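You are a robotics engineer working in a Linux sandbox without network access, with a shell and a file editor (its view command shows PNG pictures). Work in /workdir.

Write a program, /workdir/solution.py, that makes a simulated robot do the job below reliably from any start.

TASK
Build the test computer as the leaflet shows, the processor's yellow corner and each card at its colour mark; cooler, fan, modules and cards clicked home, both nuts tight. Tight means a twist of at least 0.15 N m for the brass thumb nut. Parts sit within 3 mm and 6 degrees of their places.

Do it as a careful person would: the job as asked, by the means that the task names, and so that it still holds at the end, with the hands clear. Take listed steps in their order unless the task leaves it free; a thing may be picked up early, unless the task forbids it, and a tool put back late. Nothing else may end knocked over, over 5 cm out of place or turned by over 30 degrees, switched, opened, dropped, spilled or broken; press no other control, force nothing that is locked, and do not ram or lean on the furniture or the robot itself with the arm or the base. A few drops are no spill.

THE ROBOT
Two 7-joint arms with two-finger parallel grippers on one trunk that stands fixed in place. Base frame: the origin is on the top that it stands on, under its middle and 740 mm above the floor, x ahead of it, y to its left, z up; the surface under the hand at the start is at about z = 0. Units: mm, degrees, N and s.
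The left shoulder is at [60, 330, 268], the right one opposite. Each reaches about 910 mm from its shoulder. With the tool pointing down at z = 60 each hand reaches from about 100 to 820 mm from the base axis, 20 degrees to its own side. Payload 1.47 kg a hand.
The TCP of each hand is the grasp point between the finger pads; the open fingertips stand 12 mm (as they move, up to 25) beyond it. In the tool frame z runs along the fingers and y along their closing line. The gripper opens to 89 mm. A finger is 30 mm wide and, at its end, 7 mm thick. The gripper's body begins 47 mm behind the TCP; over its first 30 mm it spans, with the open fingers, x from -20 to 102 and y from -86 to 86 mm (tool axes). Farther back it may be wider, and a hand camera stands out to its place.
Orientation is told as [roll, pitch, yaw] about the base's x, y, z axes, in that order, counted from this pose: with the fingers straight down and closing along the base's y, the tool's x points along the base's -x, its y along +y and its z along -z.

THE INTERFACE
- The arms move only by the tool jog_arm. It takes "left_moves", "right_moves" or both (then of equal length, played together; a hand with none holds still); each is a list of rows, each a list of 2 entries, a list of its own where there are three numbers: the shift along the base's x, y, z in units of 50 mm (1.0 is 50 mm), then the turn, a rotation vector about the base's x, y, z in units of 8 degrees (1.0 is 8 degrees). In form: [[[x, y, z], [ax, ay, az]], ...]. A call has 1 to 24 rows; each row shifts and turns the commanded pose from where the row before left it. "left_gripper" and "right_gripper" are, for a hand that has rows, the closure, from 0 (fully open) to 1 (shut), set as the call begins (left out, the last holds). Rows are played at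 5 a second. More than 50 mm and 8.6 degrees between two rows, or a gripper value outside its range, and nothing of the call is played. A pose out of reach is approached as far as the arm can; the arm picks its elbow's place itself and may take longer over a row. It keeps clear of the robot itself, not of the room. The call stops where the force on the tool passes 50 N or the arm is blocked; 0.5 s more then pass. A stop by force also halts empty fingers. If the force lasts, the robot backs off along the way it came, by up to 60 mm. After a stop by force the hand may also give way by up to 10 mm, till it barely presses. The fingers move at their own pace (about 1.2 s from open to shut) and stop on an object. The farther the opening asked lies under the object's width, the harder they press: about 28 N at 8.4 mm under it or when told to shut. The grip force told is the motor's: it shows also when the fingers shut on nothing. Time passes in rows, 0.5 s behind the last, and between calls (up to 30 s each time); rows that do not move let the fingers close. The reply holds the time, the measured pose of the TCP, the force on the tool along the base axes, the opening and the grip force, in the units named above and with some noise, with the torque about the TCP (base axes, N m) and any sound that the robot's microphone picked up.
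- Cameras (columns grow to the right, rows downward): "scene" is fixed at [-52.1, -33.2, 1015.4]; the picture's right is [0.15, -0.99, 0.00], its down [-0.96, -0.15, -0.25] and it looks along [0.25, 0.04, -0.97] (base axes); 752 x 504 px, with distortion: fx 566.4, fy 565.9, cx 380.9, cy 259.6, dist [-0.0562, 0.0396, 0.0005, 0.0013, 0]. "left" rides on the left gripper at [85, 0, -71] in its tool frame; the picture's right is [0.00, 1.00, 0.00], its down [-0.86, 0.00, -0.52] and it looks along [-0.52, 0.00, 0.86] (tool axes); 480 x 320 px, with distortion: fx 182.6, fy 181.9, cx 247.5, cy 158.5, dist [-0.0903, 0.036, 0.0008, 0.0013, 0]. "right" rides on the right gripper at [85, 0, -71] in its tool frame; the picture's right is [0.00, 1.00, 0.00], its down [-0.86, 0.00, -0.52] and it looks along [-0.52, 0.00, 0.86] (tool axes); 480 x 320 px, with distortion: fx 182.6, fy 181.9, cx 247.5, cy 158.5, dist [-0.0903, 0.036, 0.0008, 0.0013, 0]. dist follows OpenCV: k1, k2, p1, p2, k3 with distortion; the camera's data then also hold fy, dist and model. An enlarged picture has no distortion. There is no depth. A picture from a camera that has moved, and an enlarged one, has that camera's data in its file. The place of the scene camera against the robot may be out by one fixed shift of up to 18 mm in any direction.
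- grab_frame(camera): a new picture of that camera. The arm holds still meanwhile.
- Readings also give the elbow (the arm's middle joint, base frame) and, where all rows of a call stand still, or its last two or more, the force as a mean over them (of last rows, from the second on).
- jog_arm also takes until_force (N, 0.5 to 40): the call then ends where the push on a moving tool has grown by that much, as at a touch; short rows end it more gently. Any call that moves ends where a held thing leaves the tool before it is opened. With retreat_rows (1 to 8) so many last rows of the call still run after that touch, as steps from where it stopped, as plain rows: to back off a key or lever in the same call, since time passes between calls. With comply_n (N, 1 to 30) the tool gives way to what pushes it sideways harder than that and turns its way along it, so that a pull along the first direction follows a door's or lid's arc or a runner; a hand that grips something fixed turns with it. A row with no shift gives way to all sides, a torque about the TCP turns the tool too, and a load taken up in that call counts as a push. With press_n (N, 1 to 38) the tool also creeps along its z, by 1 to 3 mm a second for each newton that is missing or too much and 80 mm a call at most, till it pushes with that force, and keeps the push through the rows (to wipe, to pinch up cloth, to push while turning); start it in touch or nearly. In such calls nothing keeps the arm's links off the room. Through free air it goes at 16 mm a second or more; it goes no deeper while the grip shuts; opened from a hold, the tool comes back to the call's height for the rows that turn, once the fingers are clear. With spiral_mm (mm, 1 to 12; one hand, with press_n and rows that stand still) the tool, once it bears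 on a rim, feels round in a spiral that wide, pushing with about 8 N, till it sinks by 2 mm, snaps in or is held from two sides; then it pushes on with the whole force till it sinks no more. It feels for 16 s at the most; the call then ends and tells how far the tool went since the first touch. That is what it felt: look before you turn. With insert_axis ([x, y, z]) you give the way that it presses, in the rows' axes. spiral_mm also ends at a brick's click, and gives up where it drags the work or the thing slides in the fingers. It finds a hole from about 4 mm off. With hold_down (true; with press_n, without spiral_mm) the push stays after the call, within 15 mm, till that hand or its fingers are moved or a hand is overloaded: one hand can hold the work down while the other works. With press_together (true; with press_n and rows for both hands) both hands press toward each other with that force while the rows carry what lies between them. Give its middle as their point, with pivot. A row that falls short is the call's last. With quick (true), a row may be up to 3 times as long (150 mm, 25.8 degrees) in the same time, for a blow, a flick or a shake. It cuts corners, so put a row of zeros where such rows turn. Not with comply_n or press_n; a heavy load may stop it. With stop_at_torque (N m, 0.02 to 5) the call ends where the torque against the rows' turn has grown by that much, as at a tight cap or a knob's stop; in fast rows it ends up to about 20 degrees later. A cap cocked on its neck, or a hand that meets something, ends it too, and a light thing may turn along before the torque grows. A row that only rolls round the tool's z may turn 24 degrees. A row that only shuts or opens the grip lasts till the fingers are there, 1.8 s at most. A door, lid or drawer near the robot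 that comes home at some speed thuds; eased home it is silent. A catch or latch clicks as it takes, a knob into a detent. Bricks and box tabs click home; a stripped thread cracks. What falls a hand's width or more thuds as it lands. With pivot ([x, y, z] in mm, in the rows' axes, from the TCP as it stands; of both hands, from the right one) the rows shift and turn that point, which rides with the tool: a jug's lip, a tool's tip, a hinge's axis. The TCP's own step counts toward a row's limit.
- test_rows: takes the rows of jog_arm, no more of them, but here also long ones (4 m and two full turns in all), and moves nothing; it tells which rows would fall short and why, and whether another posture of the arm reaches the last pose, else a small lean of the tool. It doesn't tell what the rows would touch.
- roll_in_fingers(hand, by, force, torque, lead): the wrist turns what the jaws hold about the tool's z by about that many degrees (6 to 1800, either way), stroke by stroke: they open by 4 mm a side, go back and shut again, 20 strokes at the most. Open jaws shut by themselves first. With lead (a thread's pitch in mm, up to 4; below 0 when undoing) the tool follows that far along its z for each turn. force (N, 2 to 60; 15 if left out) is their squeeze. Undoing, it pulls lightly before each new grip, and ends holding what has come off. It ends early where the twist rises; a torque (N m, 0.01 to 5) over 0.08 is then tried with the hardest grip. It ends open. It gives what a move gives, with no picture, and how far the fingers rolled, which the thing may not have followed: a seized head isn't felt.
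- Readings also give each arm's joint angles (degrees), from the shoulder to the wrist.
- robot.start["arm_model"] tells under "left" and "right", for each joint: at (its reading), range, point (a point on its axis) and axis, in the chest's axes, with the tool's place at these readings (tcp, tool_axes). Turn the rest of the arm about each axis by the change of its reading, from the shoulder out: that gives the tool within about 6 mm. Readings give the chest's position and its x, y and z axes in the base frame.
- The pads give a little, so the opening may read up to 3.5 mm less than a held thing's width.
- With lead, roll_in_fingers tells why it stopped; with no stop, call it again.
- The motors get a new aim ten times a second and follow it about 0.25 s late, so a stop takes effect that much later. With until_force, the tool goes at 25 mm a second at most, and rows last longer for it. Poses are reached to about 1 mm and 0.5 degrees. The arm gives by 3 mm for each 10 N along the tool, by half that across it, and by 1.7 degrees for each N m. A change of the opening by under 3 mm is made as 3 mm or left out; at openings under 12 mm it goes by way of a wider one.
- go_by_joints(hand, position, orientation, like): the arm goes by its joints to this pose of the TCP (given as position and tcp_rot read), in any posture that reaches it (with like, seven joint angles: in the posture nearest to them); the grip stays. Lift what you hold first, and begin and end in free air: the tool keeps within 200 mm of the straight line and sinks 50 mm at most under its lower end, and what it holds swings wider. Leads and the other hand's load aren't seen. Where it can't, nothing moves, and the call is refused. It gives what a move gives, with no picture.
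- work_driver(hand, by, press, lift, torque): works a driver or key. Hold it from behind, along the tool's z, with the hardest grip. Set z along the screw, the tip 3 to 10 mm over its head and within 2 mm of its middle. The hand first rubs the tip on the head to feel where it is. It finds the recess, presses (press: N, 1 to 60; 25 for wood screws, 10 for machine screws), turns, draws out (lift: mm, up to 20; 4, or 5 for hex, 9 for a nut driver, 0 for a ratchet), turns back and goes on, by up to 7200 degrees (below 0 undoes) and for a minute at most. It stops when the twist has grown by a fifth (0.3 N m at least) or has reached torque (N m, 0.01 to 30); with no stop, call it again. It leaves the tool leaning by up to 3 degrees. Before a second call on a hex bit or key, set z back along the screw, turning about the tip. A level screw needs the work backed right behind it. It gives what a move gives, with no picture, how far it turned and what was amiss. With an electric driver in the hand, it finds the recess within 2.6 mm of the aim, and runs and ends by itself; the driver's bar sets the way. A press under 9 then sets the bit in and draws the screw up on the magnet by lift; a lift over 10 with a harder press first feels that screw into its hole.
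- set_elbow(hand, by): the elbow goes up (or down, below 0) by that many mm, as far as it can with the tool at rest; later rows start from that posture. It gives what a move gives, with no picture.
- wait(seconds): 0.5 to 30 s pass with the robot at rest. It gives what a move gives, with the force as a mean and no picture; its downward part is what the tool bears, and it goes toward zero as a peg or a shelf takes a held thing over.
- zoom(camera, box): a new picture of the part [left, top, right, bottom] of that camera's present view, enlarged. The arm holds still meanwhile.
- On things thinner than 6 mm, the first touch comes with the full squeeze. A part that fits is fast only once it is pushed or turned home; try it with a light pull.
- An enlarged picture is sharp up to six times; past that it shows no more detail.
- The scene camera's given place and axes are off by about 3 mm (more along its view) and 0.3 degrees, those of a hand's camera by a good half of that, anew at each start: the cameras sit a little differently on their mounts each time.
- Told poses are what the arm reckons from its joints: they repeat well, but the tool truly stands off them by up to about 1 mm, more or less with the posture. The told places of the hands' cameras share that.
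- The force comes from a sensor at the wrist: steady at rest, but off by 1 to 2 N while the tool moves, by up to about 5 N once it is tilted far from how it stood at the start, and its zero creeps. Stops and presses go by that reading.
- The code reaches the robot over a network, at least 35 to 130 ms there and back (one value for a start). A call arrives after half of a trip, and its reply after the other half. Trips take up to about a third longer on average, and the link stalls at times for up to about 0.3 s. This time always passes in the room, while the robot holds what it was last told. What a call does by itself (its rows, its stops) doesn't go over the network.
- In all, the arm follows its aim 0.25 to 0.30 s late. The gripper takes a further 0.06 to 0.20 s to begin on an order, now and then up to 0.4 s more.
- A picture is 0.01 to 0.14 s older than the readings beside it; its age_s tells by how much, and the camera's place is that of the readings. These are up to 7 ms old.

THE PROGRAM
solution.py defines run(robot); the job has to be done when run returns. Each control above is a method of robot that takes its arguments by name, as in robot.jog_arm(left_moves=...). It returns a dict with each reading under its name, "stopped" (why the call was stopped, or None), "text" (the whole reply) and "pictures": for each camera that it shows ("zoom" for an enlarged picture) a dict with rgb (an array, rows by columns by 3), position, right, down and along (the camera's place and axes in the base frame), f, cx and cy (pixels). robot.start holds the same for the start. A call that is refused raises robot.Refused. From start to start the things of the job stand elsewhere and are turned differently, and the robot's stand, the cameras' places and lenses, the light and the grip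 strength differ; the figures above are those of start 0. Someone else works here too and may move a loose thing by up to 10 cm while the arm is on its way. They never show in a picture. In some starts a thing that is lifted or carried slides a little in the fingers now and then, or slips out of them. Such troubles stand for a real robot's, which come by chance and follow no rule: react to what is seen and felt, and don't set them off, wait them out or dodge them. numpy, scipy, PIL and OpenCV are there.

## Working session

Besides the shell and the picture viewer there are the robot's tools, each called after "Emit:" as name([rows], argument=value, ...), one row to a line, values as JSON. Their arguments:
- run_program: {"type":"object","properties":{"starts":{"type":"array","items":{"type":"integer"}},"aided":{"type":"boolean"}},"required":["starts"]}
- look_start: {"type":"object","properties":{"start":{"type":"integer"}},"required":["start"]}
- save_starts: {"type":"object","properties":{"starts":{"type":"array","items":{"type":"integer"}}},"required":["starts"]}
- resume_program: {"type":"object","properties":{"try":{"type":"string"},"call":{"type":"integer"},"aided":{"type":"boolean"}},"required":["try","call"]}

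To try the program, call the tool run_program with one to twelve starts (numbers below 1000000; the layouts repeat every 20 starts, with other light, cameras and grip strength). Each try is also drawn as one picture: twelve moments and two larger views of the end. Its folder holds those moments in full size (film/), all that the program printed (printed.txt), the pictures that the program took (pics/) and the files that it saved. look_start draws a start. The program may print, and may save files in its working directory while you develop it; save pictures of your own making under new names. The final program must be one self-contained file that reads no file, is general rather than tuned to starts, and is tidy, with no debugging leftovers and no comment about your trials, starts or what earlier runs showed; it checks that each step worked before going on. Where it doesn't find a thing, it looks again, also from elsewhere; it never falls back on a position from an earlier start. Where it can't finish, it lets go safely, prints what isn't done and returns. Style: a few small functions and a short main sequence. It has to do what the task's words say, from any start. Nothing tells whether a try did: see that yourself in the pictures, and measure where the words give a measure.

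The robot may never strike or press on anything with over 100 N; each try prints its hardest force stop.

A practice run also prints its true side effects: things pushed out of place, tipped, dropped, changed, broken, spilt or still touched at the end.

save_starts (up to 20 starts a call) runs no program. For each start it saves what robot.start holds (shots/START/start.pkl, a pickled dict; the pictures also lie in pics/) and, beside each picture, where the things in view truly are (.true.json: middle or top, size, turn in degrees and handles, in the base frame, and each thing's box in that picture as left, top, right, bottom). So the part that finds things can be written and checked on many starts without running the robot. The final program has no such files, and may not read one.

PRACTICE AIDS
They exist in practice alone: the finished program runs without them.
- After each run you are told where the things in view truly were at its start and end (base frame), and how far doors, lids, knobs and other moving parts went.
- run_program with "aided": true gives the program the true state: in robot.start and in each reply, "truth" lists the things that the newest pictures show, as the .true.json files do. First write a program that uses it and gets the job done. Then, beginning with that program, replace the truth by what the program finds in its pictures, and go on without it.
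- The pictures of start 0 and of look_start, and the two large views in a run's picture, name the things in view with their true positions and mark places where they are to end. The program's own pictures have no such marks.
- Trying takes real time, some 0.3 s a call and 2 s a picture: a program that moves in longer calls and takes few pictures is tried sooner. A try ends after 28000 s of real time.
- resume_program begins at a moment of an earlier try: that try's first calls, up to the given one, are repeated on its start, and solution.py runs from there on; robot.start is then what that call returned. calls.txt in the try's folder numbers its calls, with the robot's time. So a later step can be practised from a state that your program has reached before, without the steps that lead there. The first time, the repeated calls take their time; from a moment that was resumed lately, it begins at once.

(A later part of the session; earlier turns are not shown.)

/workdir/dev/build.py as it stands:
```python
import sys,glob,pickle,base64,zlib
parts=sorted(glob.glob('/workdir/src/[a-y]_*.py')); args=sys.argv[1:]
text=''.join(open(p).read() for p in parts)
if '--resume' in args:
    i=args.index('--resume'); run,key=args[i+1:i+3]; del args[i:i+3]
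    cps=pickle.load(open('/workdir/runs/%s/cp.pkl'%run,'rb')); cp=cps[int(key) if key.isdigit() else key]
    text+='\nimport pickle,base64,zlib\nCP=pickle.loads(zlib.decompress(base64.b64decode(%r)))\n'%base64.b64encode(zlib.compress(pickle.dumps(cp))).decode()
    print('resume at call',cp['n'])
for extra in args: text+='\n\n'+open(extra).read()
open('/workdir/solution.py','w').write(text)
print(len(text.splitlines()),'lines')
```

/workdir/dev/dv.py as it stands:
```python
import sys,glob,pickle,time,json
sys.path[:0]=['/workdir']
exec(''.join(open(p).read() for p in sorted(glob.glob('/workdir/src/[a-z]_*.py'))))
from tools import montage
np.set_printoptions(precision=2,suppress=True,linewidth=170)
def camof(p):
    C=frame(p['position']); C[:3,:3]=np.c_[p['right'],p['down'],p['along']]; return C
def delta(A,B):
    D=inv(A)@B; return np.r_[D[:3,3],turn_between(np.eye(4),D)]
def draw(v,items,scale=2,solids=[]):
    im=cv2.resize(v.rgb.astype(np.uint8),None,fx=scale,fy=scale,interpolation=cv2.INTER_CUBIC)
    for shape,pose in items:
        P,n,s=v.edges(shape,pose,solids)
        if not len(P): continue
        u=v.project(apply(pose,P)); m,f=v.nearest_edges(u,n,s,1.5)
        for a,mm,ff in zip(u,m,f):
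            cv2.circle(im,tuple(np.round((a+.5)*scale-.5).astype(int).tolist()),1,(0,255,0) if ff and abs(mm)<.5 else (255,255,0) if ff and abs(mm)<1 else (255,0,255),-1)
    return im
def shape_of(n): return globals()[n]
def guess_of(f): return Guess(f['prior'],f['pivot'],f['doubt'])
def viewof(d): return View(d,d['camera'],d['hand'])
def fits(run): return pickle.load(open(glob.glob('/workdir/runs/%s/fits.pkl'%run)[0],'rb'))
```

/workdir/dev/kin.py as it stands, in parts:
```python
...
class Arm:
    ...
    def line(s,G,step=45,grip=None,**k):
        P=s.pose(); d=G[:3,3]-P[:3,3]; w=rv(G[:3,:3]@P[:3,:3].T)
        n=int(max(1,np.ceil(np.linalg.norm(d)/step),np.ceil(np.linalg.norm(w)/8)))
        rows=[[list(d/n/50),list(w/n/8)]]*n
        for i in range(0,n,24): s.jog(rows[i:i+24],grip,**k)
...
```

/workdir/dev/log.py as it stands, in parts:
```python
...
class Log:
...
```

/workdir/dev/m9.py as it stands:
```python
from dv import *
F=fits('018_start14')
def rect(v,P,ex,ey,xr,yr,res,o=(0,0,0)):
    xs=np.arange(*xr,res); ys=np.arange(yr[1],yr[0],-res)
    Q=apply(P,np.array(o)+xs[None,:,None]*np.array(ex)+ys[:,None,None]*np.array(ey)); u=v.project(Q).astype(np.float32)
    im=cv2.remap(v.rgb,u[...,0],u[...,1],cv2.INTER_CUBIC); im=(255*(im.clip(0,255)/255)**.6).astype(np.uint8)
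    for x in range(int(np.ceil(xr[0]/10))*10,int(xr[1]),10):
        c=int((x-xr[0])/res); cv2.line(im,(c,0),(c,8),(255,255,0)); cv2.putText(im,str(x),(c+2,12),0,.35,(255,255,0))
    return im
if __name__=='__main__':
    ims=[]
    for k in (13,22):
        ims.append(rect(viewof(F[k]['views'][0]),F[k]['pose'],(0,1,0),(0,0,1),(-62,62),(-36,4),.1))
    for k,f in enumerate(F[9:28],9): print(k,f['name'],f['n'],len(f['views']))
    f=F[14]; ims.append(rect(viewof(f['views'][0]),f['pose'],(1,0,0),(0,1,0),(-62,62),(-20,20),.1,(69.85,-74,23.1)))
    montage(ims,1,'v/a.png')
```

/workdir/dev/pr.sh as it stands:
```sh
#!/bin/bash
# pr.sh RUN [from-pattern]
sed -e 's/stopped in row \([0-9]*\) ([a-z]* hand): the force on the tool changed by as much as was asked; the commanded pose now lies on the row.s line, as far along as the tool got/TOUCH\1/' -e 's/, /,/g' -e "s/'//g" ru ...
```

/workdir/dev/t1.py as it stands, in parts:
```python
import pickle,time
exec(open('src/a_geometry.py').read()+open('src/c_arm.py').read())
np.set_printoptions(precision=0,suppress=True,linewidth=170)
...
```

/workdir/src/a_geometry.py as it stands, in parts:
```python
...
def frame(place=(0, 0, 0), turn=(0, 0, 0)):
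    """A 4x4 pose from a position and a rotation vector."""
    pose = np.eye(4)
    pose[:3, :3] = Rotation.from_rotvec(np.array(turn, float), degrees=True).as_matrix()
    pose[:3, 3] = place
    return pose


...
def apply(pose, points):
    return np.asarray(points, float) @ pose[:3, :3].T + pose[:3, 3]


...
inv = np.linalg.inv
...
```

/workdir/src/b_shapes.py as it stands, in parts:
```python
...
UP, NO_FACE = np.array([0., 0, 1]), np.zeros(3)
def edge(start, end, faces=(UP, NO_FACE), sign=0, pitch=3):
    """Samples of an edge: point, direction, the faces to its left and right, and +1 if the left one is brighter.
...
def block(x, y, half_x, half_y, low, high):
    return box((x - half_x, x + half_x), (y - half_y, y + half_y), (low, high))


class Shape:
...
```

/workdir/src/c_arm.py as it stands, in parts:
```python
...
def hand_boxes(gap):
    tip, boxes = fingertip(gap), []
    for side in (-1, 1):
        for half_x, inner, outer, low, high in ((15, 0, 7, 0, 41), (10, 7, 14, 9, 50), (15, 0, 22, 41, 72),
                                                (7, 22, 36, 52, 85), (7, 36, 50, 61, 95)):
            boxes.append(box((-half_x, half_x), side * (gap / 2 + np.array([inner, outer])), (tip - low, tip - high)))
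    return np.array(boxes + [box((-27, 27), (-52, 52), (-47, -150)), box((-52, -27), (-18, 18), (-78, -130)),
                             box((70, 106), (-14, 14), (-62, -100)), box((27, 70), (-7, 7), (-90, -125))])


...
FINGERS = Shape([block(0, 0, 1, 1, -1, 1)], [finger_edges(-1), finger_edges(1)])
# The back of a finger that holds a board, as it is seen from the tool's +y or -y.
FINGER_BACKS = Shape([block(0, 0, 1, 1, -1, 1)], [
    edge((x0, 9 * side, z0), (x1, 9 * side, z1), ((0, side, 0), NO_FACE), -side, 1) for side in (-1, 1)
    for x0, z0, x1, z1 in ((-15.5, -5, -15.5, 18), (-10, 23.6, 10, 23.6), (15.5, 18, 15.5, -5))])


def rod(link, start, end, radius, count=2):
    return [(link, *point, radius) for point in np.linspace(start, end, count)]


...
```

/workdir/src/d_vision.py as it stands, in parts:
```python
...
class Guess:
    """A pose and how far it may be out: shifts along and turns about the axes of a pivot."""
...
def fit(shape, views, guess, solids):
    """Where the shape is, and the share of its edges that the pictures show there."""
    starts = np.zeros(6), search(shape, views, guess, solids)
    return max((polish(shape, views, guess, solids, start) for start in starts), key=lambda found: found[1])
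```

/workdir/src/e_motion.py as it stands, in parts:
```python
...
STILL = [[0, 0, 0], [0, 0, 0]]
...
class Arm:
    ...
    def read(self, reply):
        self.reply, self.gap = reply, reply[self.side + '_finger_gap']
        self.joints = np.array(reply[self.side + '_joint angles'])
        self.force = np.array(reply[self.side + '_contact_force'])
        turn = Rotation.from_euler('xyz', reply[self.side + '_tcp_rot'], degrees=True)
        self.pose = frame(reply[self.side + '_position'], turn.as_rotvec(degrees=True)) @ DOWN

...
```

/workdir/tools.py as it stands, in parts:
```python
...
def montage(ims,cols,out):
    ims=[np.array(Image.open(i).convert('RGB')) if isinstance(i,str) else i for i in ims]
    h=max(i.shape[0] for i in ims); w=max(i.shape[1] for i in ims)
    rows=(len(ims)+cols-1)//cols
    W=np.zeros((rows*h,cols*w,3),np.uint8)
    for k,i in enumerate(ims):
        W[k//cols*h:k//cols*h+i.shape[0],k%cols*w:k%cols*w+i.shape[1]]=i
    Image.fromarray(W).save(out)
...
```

View /workdir/v/a.png

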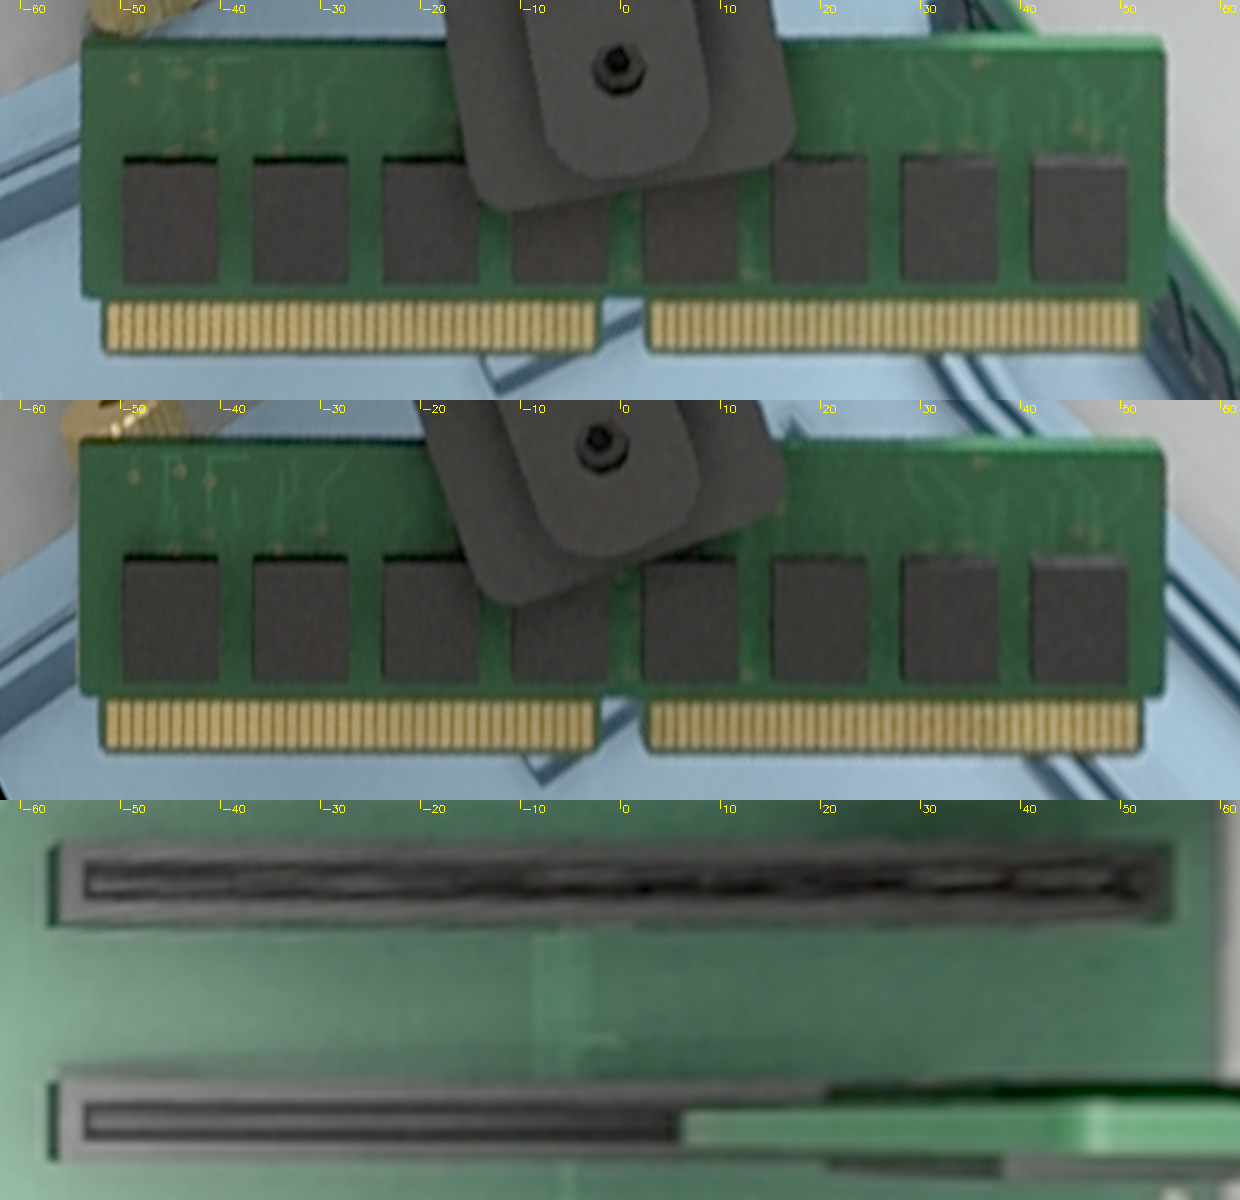

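```bash
cd /workdir && cat > dev/x4.py <<'E'
def run(robot):
    robot=Log(robot)
    r=robot.start
    print(r['right_position'],r['right_tcp_rot'])
    yaw=np.radians(-81.5); ex=np.array([np.cos(yaw),np.sin(yaw),0])
    def mv(d,n=1,**k): return robot.jog_arm(right_moves=[[list(np.array(d)/n/50),[0,0,0]]]*n+[STILL]*3,**k)
    def tr():
        t=robot.grab_frame(camera='scene')['truth']; print([(a['centre'],a['yaw'],a['tilt'],a['foot_top_z']) for a in t if 'memory' in a['name'] and a['centre'][1]>-60])
    tr()
    mv((0,0,-2)); 
    for k in range(4):
        r=mv((0,0,-.7)); print(r['right_wrist_torque'])
    tr()
    for s in (1,1,1,-1,-1,-1,-1,-1,-1,1,1,1):
        r=mv(ex*s*.8); print(r['right_wrist_torque'])
    tr()
    for k in range(10):
        r=mv((0,0,-1.5)); print(r['right_wrist_torque'])
    tr()
    print(' '*3000+'.')
E
python3 dev/build.py dev/log.py dev/x4.py; grep -n "memory module 1" -A45 runs/016_start14/printed.txt | grep -v "go_\|force': 6" | cut -c1-200 | tail -22; grep -l "press_n\|comply" runs/*/calls.txt
```

```text
972 lines
195-  #145 208s jog r  p[278.0, -9.6, 82.2] r[-0.1, -9.8, -81.6] F[-0.1, -0.2, -0.2] g1.2/24  
196-  fit#40 CHASSIS 0.85 [ 0.05 -0.05  0.26 -0.   -0.01 -0.08]
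202-  #152 216s jog r {'force': 4} p[277.9, -9.2, 68.0] r[0.3, -9.9, -81.6] F[0.7, -0.2, -0.1] g1.2/24  stopped in row 3 (right hand): the force on the tool changed by as much as was asked; the comman
203-touch at 4.9548829481959515
204-  #153 218s jog r {'n': 1} p[278.5, -9.2, 67.3] r[0.1, -9.9, -81.6] F[0.0, 0.0, 7.5] g1.2/24  
205-press 8 False 4.254882948195949
206-  #154 220s jog r {'n': 1} p[278.4, -8.7, 66.7] r[0.2, -10.4, -81.5] F[-0.9, -1.0, 11.0] g1.2/24  
207-press 12 False 3.6548829481959544
208-  #155 221s jog r {'n': 1} p[278.5, -8.1, 66.0] r[0.3, -10.7, -81.4] F[-0.6, -0.5, 15.3] g1.2/24  
209-press 16 False 2.9548829481959515
210-  #156 223s jog r {'n': 1} p[278.7, -8.1, 62.9] r[0.0, -10.1, -81.4] F[-1.1, -3.4, 20.1] g1.6/24  heard: snap
211-press 20 True -0.14511705180404988
212-  #157 225s jog r {'n': 1} p[278.0, -8.3, 62.7] r[0.3, -10.0, -81.6] F[2.1, 0.8, 1.8] g1.2/24  
213-  #158 226s jog r {'gripper': 0.89} p[277.5, -9.7, 62.5] r[0.2, -10.5, -81.5] F[-0.2, -0.3, 0.0] g10.0/0  
214-  #159 228s jog r  p[277.4, -9.3, 82.5] r[0.2, -10.5, -81.5] F[-0.2, -0.1, -0.2] g10.0/0  
215-  #160 229s jog r  p[278.4, -8.6, 82.3] r[0.3, -10.0, -81.6] F[-0.3, -0.2, -0.2] g10.0/0  
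216-  #161 231s jog r  p[312.8, -3.7, 170.0] r[0.3, -10.0, -81.6] F[-0.2, -0.3, -0.1] g10.0/0  
217-  fit#41 CHASSIS 0.87 [-0.27  0.22  0.08  0.02 -0.01  0.12]
218-  fit#42 MEMORY 0.90 [-0.09 -0.38 -0.03  0.1   0.   -0.2 ]
219-  truth [([279.0, -14.0, 32.0], -82.0, 1, [16.0, 48.0])]
220-== memory module 2
221-  checkpoint 5 call 162
```

Emit:
resume_program(try="018_start14", call=153, aided=true)

```text
start 14: the program ran to its end; ended at 255 s after 31 calls; force stops 0; side effects: pc memory is still touched; picture: runs/019_start14/film.png
truly, at the start (base frame, mm): test computer chassis middle [330.0, 65.0, 59.0], turned -81.0 degrees; processor middle [275.0, -145.0, 22.0], turned -90.0 degrees; clamp bar middle [342.0, 291.0, 23.0], turned 9.0 degrees; processor cooler middle [347.0, -160.0, 35.0], turned -90.0 degrees; cooler fan middle [275.0, -217.0, 20.0], turned -90.0 degrees; regulator module middle [343.0, -270.0, 33.0], turned -90.0 degrees; memory module middle [220.0, -170.0, 28.0], turned -90.0 degrees; memory module middle [188.0, -170.0, 28.0], turned -90.0 degrees; video card middle [322.0, 426.0, 52.0], turned -81.0 degrees; sound card middle [329.0, 382.0, 52.0], turned -81.0 degrees; modem card middle [336.0, 337.0, 52.0], turned -81.0 degrees; brass thumb nut middle [318.0, -309.0, 9.0], turned -171.0 degrees; brass thumb nut middle [213.0, -290.0, 18.0], turned -18.0 degrees; chip holder middle [285.0, -205.0, 14.0], turned -90.0 degrees; computer leaflet middle [580.0, 70.0, 133.0], turned -90.0 degrees; card holder middle [335.0, 360.0, 14.0], turned -81.0 degrees
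truly, at the end (base frame, mm): test computer chassis middle [330.0, 65.0, 59.0], turned -82.0 degrees; clamp bar middle [342.0, 291.0, 23.0], turned 9.0 degrees; processor cooler middle [363.0, 13.0, 42.0], turned -82.0 degrees; cooler fan middle [363.0, 13.0, 64.0], turned -82.0 degrees; regulator module middle [372.0, -48.0, 39.0], turned -82.0 degrees; memory module middle [280.0, -13.0, 34.0], turned -82.0 degrees; memory module middle [188.0, -170.0, 28.0], turned -90.0 degrees; video card middle [322.0, 426.0, 52.0], turned -81.0 degrees; sound card middle [329.0, 382.0, 52.0], turned -81.0 degrees; modem card middle [336.0, 337.0, 52.0], turned -81.0 degrees; brass thumb nut middle [318.0, -309.0, 9.0], turned -171.0 degrees; brass thumb nut middle [213.0, -290.0, 18.0], turned -18.0 degrees; chip holder middle [285.0, -205.0, 14.0], turned -90.0 degrees; computer leaflet middle [580.0, 70.0, 133.0], turned -90.0 degrees; card holder middle [335.0, 360.0, 14.0], turned -81.0 degrees
                                                                                                                                                                                                                                                                                                                                                                                                                                                                                                                                                                                                                                                                                                                                                                                                                                                                                                                                                                                                                                                                                                                                                                                                                                                                                                                                                                                                                                              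                                                                                                                                                                                                                                                                                                                                                                                                                                                                                                                                                                                                                                                                                                                                                                                                                                                                                                                                                                                                                                                                                                                                                    .
```

```bash
cd /workdir && dev/pr.sh 019_start14 | tr '\n' '~' | sed 's/~\[\([-0-9]\)/ T[\1/g' | tr '~' '\n' | cut -c1-150; cat > dev/ring.py <<'E'
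E
```

```text
[278.5,-9.3,72.3] [0.1,-9.9,-81.5]
[([279.0,-13.0,41.0],-81.0,0,[25.0,56.0])]
  #2 219s jog r  p[278.5,-9.3,70.8] r[0.1,-9.9,-81.6] F[0.0,-0.1,0.9] g1.2/24  
  #3 221s jog r  p[278.5,-9.3,70.3] r[0.1,-9.9,-81.6] F[-0.2,-0.5,2.0] g1.2/24   T[0.05,-0.07,0.01]
  #4 222s jog r  p[278.3,-9.1,69.8] r[0.1,-9.9,-81.5] F[-0.4,-0.8,2.9] g1.2/24   T[0.04,-0.06,0.02]
  #5 224s jog r  p[278.4,-8.9,69.2] r[0.1,-9.9,-81.5] F[-0.5,-1.0,3.8] g1.2/23   T[0.03,-0.03,0.02]
  #6 225s jog r  p[278.4,-8.9,69.2] r[0.1,-9.9,-81.5] F[-0.6,-1.0,3.9] g1.2/23   T[0.02,-0.05,0.02]
[([279.0,-13.0,37.0],-82.0,0,[22.0,53.0])]
  #8 226s jog r  p[278.4,-8.9,69.2] r[0.1,-9.8,-81.5] F[-0.8,0.1,4.4] g1.2/24   T[0.03,-0.04,0.01]
  #9 228s jog r  p[278.4,-9.1,69.1] r[0.2,-9.7,-81.5] F[-0.8,1.7,3.6] g1.2/23   T[0.08,-0.04,0.0]
  #10 229s jog r  p[278.4,-9.1,69.1] r[0.2,-9.7,-81.5] F[-0.9,1.7,3.5] g1.2/24   T[0.09,-0.05,0.0]
  #11 230s jog r  p[278.4,-9.1,69.1] r[0.2,-9.7,-81.5] F[-0.8,1.7,3.5] g1.2/24   T[0.09,-0.02,0.0]
  #12 232s jog r  p[278.4,-9.0,69.1] r[0.1,-9.7,-81.5] F[-0.8,0.2,4.4] g1.2/23   T[0.07,-0.04,0.01]
  #13 233s jog r  p[278.4,-9.0,69.0] r[0.1,-9.8,-81.5] F[-0.5,-0.9,3.0] g1.2/23   T[0.08,-0.04,0.02]
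  #14 235s jog r  p[278.5,-8.8,68.9] r[0.0,-10.0,-81.5] F[-0.5,-2.6,3.7] g1.2/24   T[0.02,-0.03,0.04]
  #15 236s jog r  p[278.5,-8.8,68.9] r[0.0,-10.0,-81.5] F[-0.4,-2.7,3.8] g1.2/23   T[0.01,-0.03,0.04]
  #16 237s jog r  p[278.6,-8.4,68.8] r[-0.1,-10.2,-81.5] F[-0.5,-4.2,4.4] g1.2/23   T[-0.11,-0.02,0.07]
  #17 239s jog r  p[278.6,-8.4,68.8] r[0.0,-10.2,-81.5] F[-0.6,-2.8,4.1] g1.2/24   T[-0.11,-0.02,0.06]
  #18 240s jog r  p[278.4,-8.5,68.8] r[0.0,-10.1,-81.5] F[-0.6,-0.8,3.0] g1.2/24   T[-0.09,-0.04,0.04]
  #19 242s jog r  p[278.4,-8.5,68.8] r[0.0,-10.1,-81.5] F[-0.5,-0.8,3.1] g1.2/23   T[-0.09,-0.03,0.04]
[([279.0,-12.0,37.0],-82.0,0,[21.0,52.0])]
  #21 243s jog r  p[278.7,-8.5,68.5] r[0.0,-10.0,-81.5] F[-1.1,-2.5,7.4] g1.2/24   T[-0.05,-0.01,0.05]
  #22 244s jog r  p[278.9,-8.5,68.3] r[0.1,-9.9,-81.5] F[-1.4,-1.5,8.8] g1.6/24   T[-0.07,0.02,0.05]
  #23 246s jog r  p[279.1,-8.6,68.0] r[0.0,-9.8,-81.4] F[-2.0,-2.8,11.1] g1.6/24   T[0.02,0.03,0.07]
  #24 247s jog r  p[279.0,-8.8,68.1] r[0.1,-9.7,-81.5] F[-1.5,-4.4,13.8] g1.6/23   T[0.04,0.04,0.08]
  #25 248s jog r  p[279.5,-8.8,67.9] r[0.0,-9.6,-81.4] F[-2.0,-8.6,19.6] g1.6/24   T[0.1,0.1,0.13]
  #26 250s jog r  p[280.0,-8.9,67.3] r[0.0,-9.6,-81.4] F[-2.5,-9.7,22.0] g1.6/24   T[0.09,0.16,0.14]
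  #27 251s jog r  p[280.2,-9.0,66.8] r[-0.1,-9.6,-81.3] F[-3.1,-10.6,24.4] g1.6/24   T[0.05,0.2,0.16]
  #28 253s jog r  p[280.1,-9.7,65.2] r[0.0,-9.5,-81.4] F[-2.3,-11.7,24.1] g1.6/24   T[0.06,0.17,0.13]
  #29 254s jog r  p[280.2,-9.7,65.1] r[0.0,-9.6,-81.4] F[-2.6,-11.9,27.2] g1.6/24   T[-0.01,0.17,0.15]
  #30 255s jog r  p[280.4,-9.6,65.0] r[0.0,-9.7,-81.4] F[-3.8,-14.1,33.3] g1.9/24   T[-0.16,0.23,0.13]
[([280.0,-13.0,34.0],-82.0,4,[16.0,52.0])]
```

```bash
cd /workdir && cat > dev/x4.py <<'E'
def run(robot):
    robot=Log(robot)
    r=robot.start
    yaw=np.radians(-81.5); ex=np.array([np.cos(yaw),np.sin(yaw),0]); ey=np.cross(UP,ex)
    def mv(d,n=1,**k): return robot.jog_arm(right_moves=[[list(np.array(d)/n/50),[0,0,0]]]*n+[STILL]*3,**k)
    def st(n,**k):
        r=robot.jog_arm(right_moves=[STILL]*n,**k); print(r['right_wrist_torque']); return r
    def tr():
        t=robot.grab_frame(camera='scene')['truth']; print([(a['centre'],a['yaw'],a['tilt'],a['foot_top_z']) for a in t if 'memory' in a['name'] and a['centre'][1]>-60])
    mv((0,0,-1))
    st(12,press_n=25,spiral_mm=2,insert_axis=[0,0,-1]); tr()
    st(4)
    st(5,right_gripper=0.89); tr()
    mv((0,0,10),3); tr()
    print(' '*3000+'.')
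E
python3 dev/build.py dev/log.py dev/x4.py; cat > dev/pt.sh <<'E'
#!/bin/bash
R=$(ls runs | tail -1); dev/pr.sh $R . 420 | tr '\n' '~' | sed 's/~\[\([-0-9]\)/ T[\1/g' | tr '~' '\n'
E
chmod +x dev/pt.sh
```

```text
967 lines
```

Emit:
resume_program(try="018_start14", call=153, aided=true)

```text
start 14: the program ran to its end; ended at 242 s after 8 calls; force stops 0; side effects: none; picture: runs/020_start14/film.png
truly, at the start (base frame, mm): test computer chassis middle [330.0, 65.0, 59.0], turned -81.0 degrees; processor middle [275.0, -145.0, 22.0], turned -90.0 degrees; clamp bar middle [342.0, 291.0, 23.0], turned 9.0 degrees; processor cooler middle [347.0, -160.0, 35.0], turned -90.0 degrees; cooler fan middle [275.0, -217.0, 20.0], turned -90.0 degrees; regulator module middle [343.0, -270.0, 33.0], turned -90.0 degrees; memory module middle [220.0, -170.0, 28.0], turned -90.0 degrees; memory module middle [188.0, -170.0, 28.0], turned -90.0 degrees; video card middle [322.0, 426.0, 52.0], turned -81.0 degrees; sound card middle [329.0, 382.0, 52.0], turned -81.0 degrees; modem card middle [336.0, 337.0, 52.0], turned -81.0 degrees; brass thumb nut middle [318.0, -309.0, 9.0], turned -171.0 degrees; brass thumb nut middle [213.0, -290.0, 18.0], turned -18.0 degrees; chip holder middle [285.0, -205.0, 14.0], turned -90.0 degrees; computer leaflet middle [580.0, 70.0, 133.0], turned -90.0 degrees; card holder middle [335.0, 360.0, 14.0], turned -81.0 degrees
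truly, at the end (base frame, mm): test computer chassis middle [330.0, 65.0, 59.0], turned -82.0 degrees; clamp bar middle [342.0, 291.0, 23.0], turned 9.0 degrees; processor cooler middle [363.0, 13.0, 42.0], turned -82.0 degrees; cooler fan middle [363.0, 13.0, 64.0], turned -82.0 degrees; regulator module middle [372.0, -48.0, 39.0], turned -82.0 degrees; memory module middle [279.0, -13.0, 36.0], turned -82.0 degrees; memory module middle [188.0, -170.0, 28.0], turned -90.0 degrees; video card middle [322.0, 426.0, 52.0], turned -81.0 degrees; sound card middle [329.0, 382.0, 52.0], turned -81.0 degrees; modem card middle [336.0, 337.0, 52.0], turned -81.0 degrees; brass thumb nut middle [318.0, -309.0, 9.0], turned -171.0 degrees; brass thumb nut middle [213.0, -290.0, 18.0], turned -18.0 degrees; chip holder middle [285.0, -205.0, 14.0], turned -90.0 degrees; computer leaflet middle [580.0, 70.0, 133.0], turned -90.0 degrees; card holder middle [335.0, 360.0, 14.0], turned -81.0 degrees
                                                                                                                                                                                                                                                                                                                                                                                                                                                                                                                                                                                                                                                                                                                                                                                                                                                                                                                                                                                                                                                                                                                                                                                                                                                                                                                                                                                                                                              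                                                                                                                                                                                                                                                                                                                                                                                                                                                                                                                                                                                                                                                                                                                                                                                                                                                                                                                                                                                                                                                                                                                                                    .
```

```bash
cd /workdir && dev/pt.sh
```

```text
  #1 219s jog r  p[278.4,-9.5,71.4] r[0.1,-9.9,-81.5] F[0.1,-0.3,-0.2] g1.2/24  
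  #2 236s jog r {n: 25,mm: 2} p[278.2,-9.0,67.4] r[0.6,-9.8,-81.1] F[0.8,1.7,6.0] g1.6/23  the right tool went since the first touch: [-0.4,-0.5,-1.3] T[0.0,-0.09,-0.27]
[([279.0,-13.0,36.0],-81.0,1,[19.0,52.0])]
  #4 238s jog r  p[278.2,-9.0,67.4] r[0.6,-9.8,-81.1] F[0.7,1.7,6.2] g1.6/24   T[-0.01,-0.1,-0.27]
  #5 240s jog r {gripper: 0.89} p[278.2,-9.0,67.3] r[0.6,-9.8,-81.4] F[-0.2,-0.3,-0.2] g10.0/0   T[0.05,-0.03,0.01]
[([279.0,-13.0,36.0],-82.0,1,[19.0,52.0])]
  #7 242s jog r  p[276.1,-11.7,72.3] r[0.0,-10.2,-79.5] F[-0.4,-0.5,-0.2] g10.0/0  
[([279.0,-13.0,36.0],-82.0,1,[19.0,52.0])]
```

```bash
cd /workdir && sed -i 's/st(12,press_n=25,spiral_mm=2,insert_axis=\[0,0,-1\]); tr()/for n in (6,6,12,18,24): st(8,press_n=n,comply_n=1,insert_axis=[0,0,-1]); tr()/' dev/x4.py && python3 dev/build.py dev/log.py dev/x4.py
```

```text
967 lines
```

Emit:
resume_program(try="018_start14", call=153, aided=true)

```text
start 14: the program ran to its end; ended at 236 s after 16 calls; force stops 0; side effects: pc memory is still touched; picture: runs/021_start14/film.png
truly, at the start (base frame, mm): test computer chassis middle [330.0, 65.0, 59.0], turned -81.0 degrees; processor middle [275.0, -145.0, 22.0], turned -90.0 degrees; clamp bar middle [342.0, 291.0, 23.0], turned 9.0 degrees; processor cooler middle [347.0, -160.0, 35.0], turned -90.0 degrees; cooler fan middle [275.0, -217.0, 20.0], turned -90.0 degrees; regulator module middle [343.0, -270.0, 33.0], turned -90.0 degrees; memory module middle [220.0, -170.0, 28.0], turned -90.0 degrees; memory module middle [188.0, -170.0, 28.0], turned -90.0 degrees; video card middle [322.0, 426.0, 52.0], turned -81.0 degrees; sound card middle [329.0, 382.0, 52.0], turned -81.0 degrees; modem card middle [336.0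, 337.0, 52.0], turned -81.0 degrees; brass thumb nut middle [318.0, -309.0, 9.0], turned -171.0 degrees; brass thumb nut middle [213.0, -290.0, 18.0], turned -18.0 degrees; chip holder middle [285.0, -205.0, 14.0], turned -90.0 degrees; computer leaflet middle [580.0, 70.0, 133.0], turned -90.0 degrees; card holder middle [335.0, 360.0, 14.0], turned -81.0 degrees
truly, at the end (base frame, mm): test computer chassis middle [330.0, 65.0, 59.0], turned -82.0 degrees; clamp bar middle [342.0, 291.0, 23.0], turned 9.0 degrees; processor cooler middle [363.0, 13.0, 42.0], turned -82.0 degrees; cooler fan middle [363.0, 13.0, 64.0], turned -82.0 degrees; regulator module middle [372.0, -48.0, 39.0], turned -82.0 degrees; memory module middle [278.0, -13.0, 34.0], turned -81.0 degrees; memory module middle [188.0, -170.0, 28.0], turned -90.0 degrees; video card middle [322.0, 426.0, 52.0], turned -81.0 degrees; sound card middle [329.0, 382.0, 52.0], turned -81.0 degrees; modem card middle [336.0, 337.0, 52.0], turned -81.0 degrees; brass thumb nut middle [318.0, -309.0, 9.0], turned -171.0 degrees; brass thumb nut middle [213.0, -290.0, 18.0], turned -18.0 degrees; chip holder middle [285.0, -205.0, 14.0], turned -90.0 degrees; computer leaflet middle [580.0, 70.0, 133.0], turned -90.0 degrees; card holder middle [335.0, 360.0, 14.0], turned -81.0 degrees
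                                                                                                                                                                                                                                                                                                                                                                                                                                                                                                                                                                                                                                                                                                                                                                                                                                                                                                                                                                                                                                                                                                                                                                                                                                                                                                                                                                                                                                                                                                                                                                                                                                                                                                                                                                                                                                                                                                                                                                                                                                                                                                                                                                                                                                                                                                                                                                                                                                                                                                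                                                                                                  .
```

```bash
cd /workdir && dev/pt.sh
```

```text
  #1 219s jog r  p[278.4,-9.5,71.4] r[0.1,-9.9,-81.5] F[0.1,-0.3,-0.2] g1.2/24  
  #2 222s jog r {n: 1} p[278.8,-8.3,68.6] r[0.0,-10.3,-81.5] F[-1.3,-0.8,5.9] g1.2/23   T[0.08,0.02,0.03]
[([279.0,-12.0,37.0],-82.0,1,[21.0,52.0])]
  #4 224s jog r {n: 1} p[278.9,-8.3,68.6] r[0.1,-10.3,-81.5] F[-1.2,-0.8,5.9] g1.2/24   T[0.06,0.02,0.03]
[([279.0,-12.0,37.0],-82.0,1,[21.0,52.0])]
  #6 226s jog r {n: 1} p[278.8,-8.5,68.1] r[0.2,-10.0,-81.5] F[-1.3,-0.5,11.2] g1.2/23   T[0.11,0.01,0.04]
[([279.0,-12.0,36.0],-82.0,1,[21.0,52.0])]
  #8 228s jog r {n: 1} p[278.7,-9.5,67.0] r[0.1,-9.4,-81.4] F[-1.0,-0.3,16.2] g1.2/24   T[0.16,0.04,-0.01]
[([279.0,-13.0,35.0],-82.0,1,[19.0,52.0])]
  #10 230s jog r {n: 1} p[279.0,-10.3,65.0] r[0.2,-9.3,-81.5] F[-1.4,-2.1,25.1] g1.2/24   T[0.08,0.05,0.02]
[([279.0,-13.0,34.0],-82.0,2,[16.0,51.0])]
  #12 232s jog r  p[279.0,-10.3,65.0] r[0.2,-9.3,-81.5] F[-1.4,-2.1,25.0] g1.6/23   T[0.08,0.03,0.01]
  #13 234s jog r {gripper: 0.89} p[278.7,-10.4,65.0] r[0.2,-9.3,-81.5] F[-0.1,-0.3,-0.1] g10.0/0   T[0.06,-0.01,0.01]
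[([279.0,-13.0,34.0],-82.0,2,[16.0,51.0])]
  #15 236s jog r  p[275.8,-17.0,62.3] r[0.1,-9.8,-81.5] F[-0.2,-0.3,0.0] g10.0/0  
[([278.0,-13.0,34.0],-81.0,3,[16.0,51.0])]
```

```bash
cd /workdir && cat > dev/x4.py <<'E'
def run(robot):
    robot=Log(robot)
    r=robot.start
    yaw=np.radians(-81.5); ex=np.array([np.cos(yaw),np.sin(yaw),0]); ey=np.cross(UP,ex)
    def mv(d,n=1,**k):
        r=robot.jog_arm(right_moves=[[list(np.array(d)/n/50),[0,0,0]]]*n+[STILL]*3,**k); print(r['right_wrist_torque']); return r
    def tr():
        t=robot.grab_frame(camera='scene')['truth']; print([(a['centre'],a['yaw'],a['tilt'],a['foot_top_z']) for a in t if 'memory' in a['name'] and a['centre'][1]>-60])
    inward=-np.array([.56,.83,0]); dn=.45*inward-UP
    mv((0,0,-3)); mv(dn*4,2); tr()
    for s in (1,1,1,1,-4,-1,-1,-1,-1,4):
        mv(ex*s*2.,2)
    tr()
    mv(dn*5,2); tr()
    for s in (2,2,-4,-2,-2,4):
        mv(ex*s*2.,2)
    tr()
    mv(dn*4,2); tr()
    for s in (2,2,-4,-2,-2,4):
        mv(ex*s*2.,2)
    tr()
    mv(dn*4,2); tr()
    print(' '*3000+'.')
E
python3 dev/build.py dev/log.py dev/x4.py
```

```text
975 lines
```

Emit:
resume_program(try="018_start14", call=153, aided=true)

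```text
start 14: the program ran to its end; ended at 261 s after 34 calls; force stops 0; side effects: pc memory is still touched; picture: runs/022_start14/film.png
truly, at the start (base frame, mm): test computer chassis middle [330.0, 65.0, 59.0], turned -81.0 degrees; processor middle [275.0, -145.0, 22.0], turned -90.0 degrees; clamp bar middle [342.0, 291.0, 23.0], turned 9.0 degrees; processor cooler middle [347.0, -160.0, 35.0], turned -90.0 degrees; cooler fan middle [275.0, -217.0, 20.0], turned -90.0 degrees; regulator module middle [343.0, -270.0, 33.0], turned -90.0 degrees; memory module middle [220.0, -170.0, 28.0], turned -90.0 degrees; memory module middle [188.0, -170.0, 28.0], turned -90.0 degrees; video card middle [322.0, 426.0, 52.0], turned -81.0 degrees; sound card middle [329.0, 382.0, 52.0], turned -81.0 degrees; modem card middle [336.0, 337.0, 52.0], turned -81.0 degrees; brass thumb nut middle [318.0, -309.0, 9.0], turned -171.0 degrees; brass thumb nut middle [213.0, -290.0, 18.0], turned -18.0 degrees; chip holder middle [285.0, -205.0, 14.0], turned -90.0 degrees; computer leaflet middle [580.0, 70.0, 133.0], turned -90.0 degrees; card holder middle [335.0, 360.0, 14.0], turned -81.0 degrees
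truly, at the end (base frame, mm): test computer chassis middle [330.0, 65.0, 59.0], turned -82.0 degrees; clamp bar middle [342.0, 291.0, 23.0], turned 9.0 degrees; processor cooler middle [363.0, 13.0, 42.0], turned -82.0 degrees; cooler fan middle [363.0, 13.0, 64.0], turned -82.0 degrees; regulator module middle [372.0, -48.0, 39.0], turned -82.0 degrees; memory module middle [279.0, -13.0, 32.0], turned -81.0 degrees; memory module middle [188.0, -170.0, 28.0], turned -90.0 degrees; video card middle [322.0, 426.0, 52.0], turned -81.0 degrees; sound card middle [329.0, 382.0, 52.0], turned -81.0 degrees; modem card middle [336.0, 337.0, 52.0], turned -81.0 degrees; brass thumb nut middle [318.0, -309.0, 9.0], turned -171.0 degrees; brass thumb nut middle [213.0, -290.0, 18.0], turned -18.0 degrees; chip holder middle [285.0, -205.0, 14.0], turned -90.0 degrees; computer leaflet middle [580.0, 70.0, 133.0], turned -90.0 degrees; card holder middle [335.0, 360.0, 14.0], turned -81.0 degrees
                                                                                                                                                                                                                                                                                                                                                                                                                                                                                                                                                                                                                                                                                                                                                                                                                                                                                                                                                                                                                                                                                                                                                                                                                                                                                                                                                                                                                                              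                                                                                                                                                                                                                                                                                                                                                                                                                                                                                                                                                                                                                                                                                                                                                                                                                                                                                                                                                                                                                                                                                                                                                    .
```

```bash
cd /workdir && dev/pt.sh
```

```text
  #1 219s jog r  p[278.5,-9.2,70.1] r[0.1,-9.9,-81.6] F[0.1,0.3,1.8] g1.2/24   T[0.04,-0.03,0.0]
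  #2 221s jog r  p[278.3,-8.9,68.6] r[0.2,-9.8,-81.6] F[-0.1,-0.9,7.3] g1.2/24   T[0.02,-0.08,0.03]
[([279.0,-13.0,37.0],-82.0,0,[21.0,52.0])]
  #4 222s jog r  p[278.3,-9.2,68.5] r[0.3,-9.5,-81.5] F[-0.9,2.9,4.7] g1.2/24   T[0.12,-0.06,-0.02]
  #5 224s jog r  p[278.3,-10.2,68.4] r[0.3,-9.1,-81.5] F[-0.9,5.5,3.5] g1.2/24   T[0.27,-0.02,-0.05]
  #6 226s jog r  p[278.3,-11.2,68.3] r[0.4,-9.0,-81.5] F[-0.8,8.1,2.3] g1.6/24   T[0.32,-0.03,-0.07]
  #7 227s jog r  p[278.1,-11.4,68.5] r[0.5,-8.8,-81.5] F[-1.0,10.6,1.1] g1.6/24   T[0.4,-0.03,-0.1]
  #8 229s jog r  p[278.4,-10.5,68.0] r[0.2,-9.8,-81.6] F[0.4,-1.8,6.4] g1.2/24   T[0.02,-0.1,0.02]
  #9 230s jog r  p[278.1,-10.0,67.6] r[0.2,-10.3,-81.7] F[1.4,-5.2,8.2] g1.2/24   T[-0.19,-0.14,0.03]
  #10 232s jog r  p[278.0,-9.6,67.5] r[0.2,-10.5,-81.7] F[1.8,-6.7,7.2] g1.2/24   T[-0.22,-0.15,0.03]
  #11 234s jog r  p[278.0,-8.9,67.1] r[0.1,-10.7,-81.7] F[1.8,-9.2,7.7] g1.2/24   T[-0.3,-0.15,0.06]
  #12 235s jog r  p[278.2,-8.8,67.1] r[0.0,-10.7,-81.7] F[1.7,-13.2,10.3] g1.2/24   T[-0.26,-0.12,0.1]
  #13 237s jog r  p[277.9,-9.3,66.9] r[0.3,-10.2,-81.6] F[1.0,0.7,3.5] g1.2/24   T[-0.17,-0.13,-0.03]
[([279.0,-13.0,35.0],-82.0,1,[19.0,51.0])]
  #15 238s jog r  p[277.8,-9.6,66.6] r[0.5,-9.7,-81.7] F[0.7,-0.1,11.1] g1.2/24   T[-0.06,-0.09,-0.01]
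[([279.0,-13.0,35.0],-82.0,1,[19.0,51.0])]
  #17 240s jog r  p[278.1,-10.5,66.2] r[0.6,-8.9,-81.6] F[-0.7,6.2,8.8] g1.6/24   T[0.31,-0.05,-0.05]
  #18 242s jog r  p[278.3,-11.4,65.9] r[0.7,-8.3,-81.4] F[-1.9,12.3,5.0] g1.6/24   T[0.47,0.01,-0.1]
  #19 243s jog r  p[277.9,-10.7,65.5] r[0.4,-9.6,-81.7] F[1.0,-0.7,9.4] g1.2/24   T[0.06,-0.09,0.0]
  #20 245s jog r  p[278.1,-9.4,64.2] r[0.3,-10.3,-81.7] F[1.3,-5.3,10.3] g1.2/24  heard: snap T[-0.25,-0.13,0.01]
  #21 246s jog r  p[277.9,-9.0,63.9] r[0.2,-10.4,-81.8] F[2.8,-12.6,13.2] g1.6/24   T[-0.16,-0.13,0.07]
  #22 248s jog r  p[277.3,-9.7,63.7] r[0.5,-9.9,-81.7] F[1.9,3.5,3.4] g1.6/24   T[-0.16,-0.19,-0.07]
[([278.0,-13.0,32.0],-81.0,2,[16.0,48.0])]
  #24 250s jog r  p[277.6,-9.7,63.6] r[0.6,-9.9,-81.6] F[0.6,1.8,12.2] g1.6/23   T[-0.23,-0.13,-0.06]
[([279.0,-13.0,32.0],-81.0,1,[16.0,48.0])]
  #26 251s jog r  p[277.3,-10.0,63.6] r[0.8,-9.5,-81.6] F[0.6,9.9,8.4] g1.6/24   T[-0.14,-0.17,-0.13]
  #27 253s jog r  p[277.5,-10.7,63.8] r[0.9,-8.9,-81.5] F[-0.6,16.3,6.4] g1.6/24   T[0.04,-0.12,-0.16]
  #28 254s jog r  p[277.5,-10.2,63.5] r[0.7,-9.5,-81.7] F[1.6,1.7,12.9] g1.6/24   T[-0.01,-0.14,-0.06]
  #29 256s jog r  p[277.8,-10.1,63.4] r[0.5,-9.8,-81.8] F[1.8,-6.7,15.8] g1.6/24   T[-0.04,-0.1,0.03]
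  #30 258s jog r  p[277.8,-9.8,63.3] r[0.3,-10.1,-81.8] F[2.9,-14.5,19.3] g1.6/24   T[-0.07,-0.1,0.09]
  #31 259s jog r  p[277.4,-10.0,63.3] r[0.7,-9.9,-81.7] F[1.9,1.6,11.9] g1.6/24   T[-0.24,-0.17,-0.05]
[([278.0,-13.0,32.0],-81.0,2,[16.0,47.0])]
  #33 261s jog r  p[277.7,-10.0,63.2] r[0.8,-9.8,-81.7] F[0.4,-0.2,20.7] g1.2/24   T[-0.28,-0.12,-0.03]
[([279.0,-13.0,32.0],-81.0,1,[16.0,47.0])]
```

```bash
cd /workdir
cat > dev/m10.py <<'E'
from dv import *
F=fits('018_start14')
ks=[k for k,f in enumerate(F) if f['name']=='CHASSIS' and f['doubt'][0]<.5]
montage([F[k]['views'][0]['rgb'] for k in ks],3,'v/a.png'); print(ks)
E
python3 dev/m10.py
```

```text
[6, 15, 24, 33]
```

View /workdir/v/a.png

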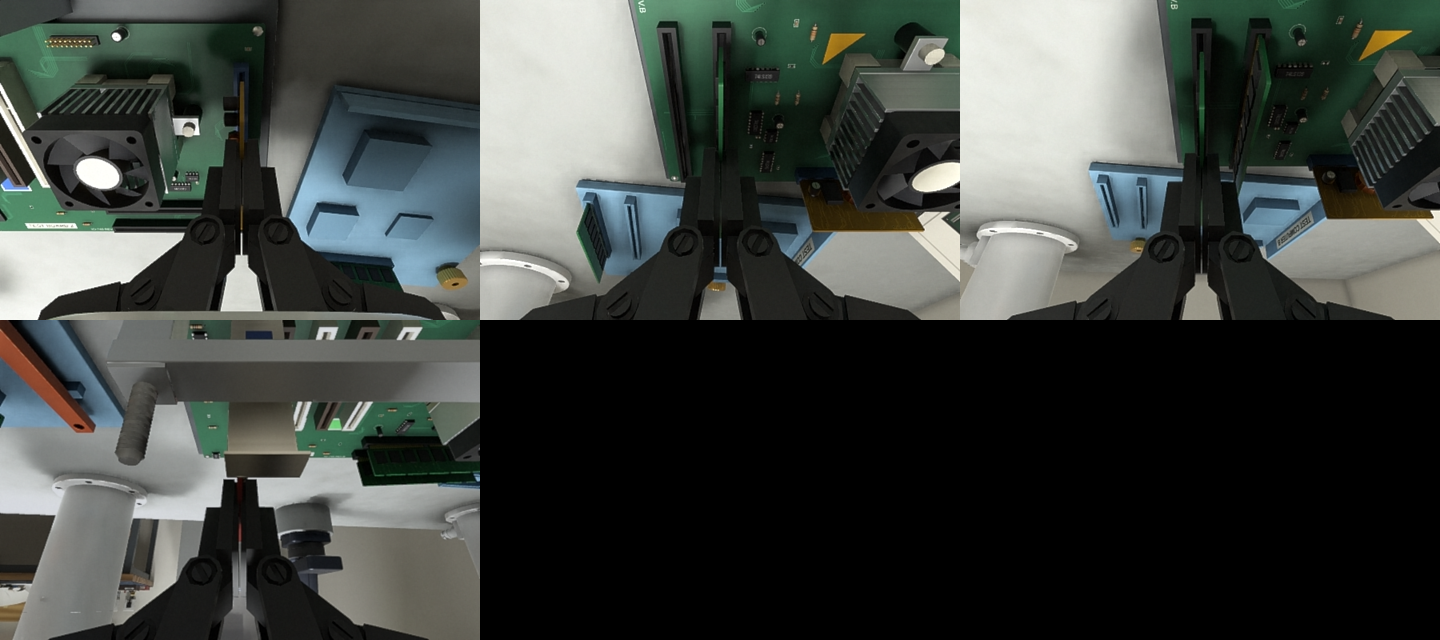

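```bash
cd /workdir && cat > dev/m11.py <<'E'
from m9 import *
ims=[]
for k in (3,12,21,30,39):
    f=F[k]; v=viewof(f['views'][0]); e=apply(inv(f['prior']),v.eye); print(e)
    im=rect(v,f['prior'],(1,0,0),(0,0,-1),(-24,24),(-30,30),.16,(0,7.8*np.sign(e[1]),0))
    for z in range(-20,30,10): r=int((30-z)/.16); cv2.line(im,(0,r),(8,r),(255,255,0)); cv2.putText(im,str(-z),(9,r+4),0,.35,(255,255,0))
    ims.append(im)
montage(ims,5,'v/a.png')
E
cd dev && cd .. && python3 dev/m11.py
```

```text
[  -2.56 -336.07 -279.59]
[  -1.71 -335.28 -280.18]
[  -4.46 -336.51 -279.6 ]
[   0.64  333.92 -282.05]
[   2.91  334.06 -281.26]
```

View /workdir/v/a.png

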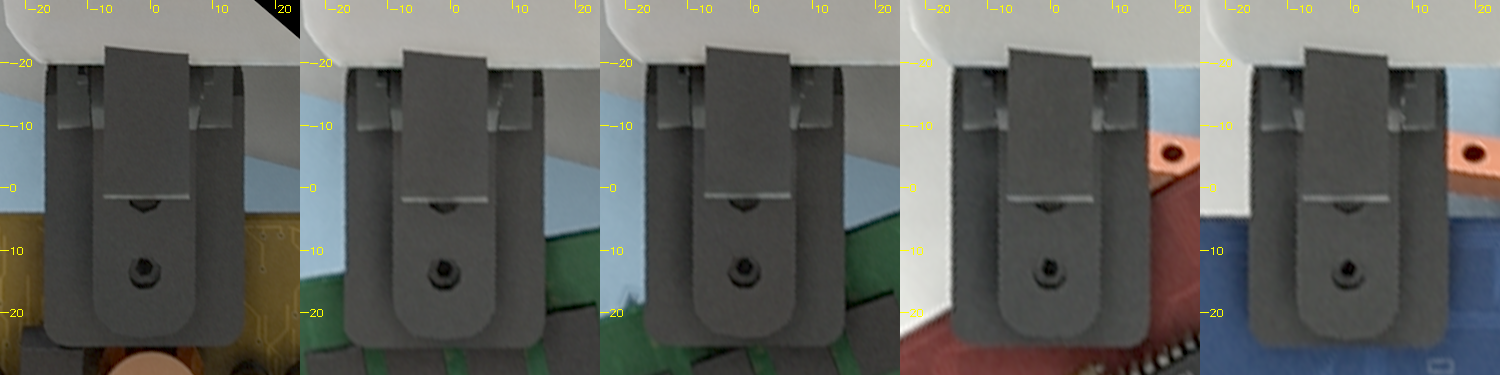

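```bash
cd /workdir && python3 - <<'E'
import re
p='src/c_arm.py'; s=open(p).read()
a=s.index('# The back of a finger'); b=s.index('def rod(')
s=s[:a]+'''# The back of a finger that holds a board, as it is seen from the tool's +y or -y.
FINGER_BACKS = Shape([block(0, 0, 1, 1, -1, 1)], [
    edge((x0, 7.8 * side, z0), (x1, 7.8 * side, z1), ((0, side, 0), NO_FACE), 0, 1) for side in (-1, 1)
    for x0, z0, x1, z1 in ((-16, -12, -16, 21), (-12, 25.3, 12, 25.3), (16, 21, 16, -12))])


'''+s[b:]
s=s.replace('((15, 0, 7, 0, 41), (10, 7, 14, 9, 50), (15, 0, 22, 41, 72),','((16, 0, 7, 0, 41), (9, 7, 14, 9, 50), (16, 0, 22, 41, 72),')
open(p,'w').write(s)
E
cat > dev/d6.py <<'E'
from dv import *
F=fits('018_start14'); ims=[]
for k in (3,12,21,30,39):
    f=F[k]; g=F[k+1]; v=viewof(f['views'][0]); v.hand=[]
    P,q=fit(FINGER_BACKS,[v],guess_of(f),[]); print(k,q,delta(f['prior'],P))
    v.hand=[(P,hand_boxes(1.6))]; place=inv(f['pose'])@g['prior']; sh=shape_of(g['name'])
    B,q=fit(sh,[v],Guess(P@place,P@frame((0,0,17)),g['doubt']),[]); print('   ',g['name'],q,delta(P@place,B))
    from m9 import rect
    if k>=30 or k==3: ims.append(rect(v,B,(0,1,0),(0,0,1),(-70,80) if k>3 else (-50,50),(-76,10) if k>3 else (-50,5),.2))
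montage(ims,2,'v/a.png')
E
python3 dev/d6.py
```

```text
3 0.9666666666666667 [-0.97 -0.    0.03  0.   -0.   -0.  ]
    REGULATOR 0.7888888888888889 [-0.    0.2  -0.49 -0.02 -0.   -0.  ]
12 0.9666666666666667 [-0.93 -0.    0.25  0.    0.    0.  ]
    MEMORY 0.84251968503937 [ 0.   -0.33 -0.69  0.05  0.   -0.  ]
21 0.9222222222222223 [-0.95  0.   -0.02  0.    0.    0.  ]
    MEMORY 0.8217054263565892 [ 0.    0.04 -0.72  0.4   0.   -0.  ]
30 0.9444444444444444 [-0.01 -0.    0.11  0.   -0.    0.  ]
    CARD 0.65625 [ 0.    0.21 -1.7   0.19  0.    0.  ]
39 0.9333333333333333 [-0.29 -0.    0.21 -0.   -0.    0.  ]
    CARD 0.6586538461538461 [-0.    0.12 -0.81 -0.3  -0.   -0.  ]
```

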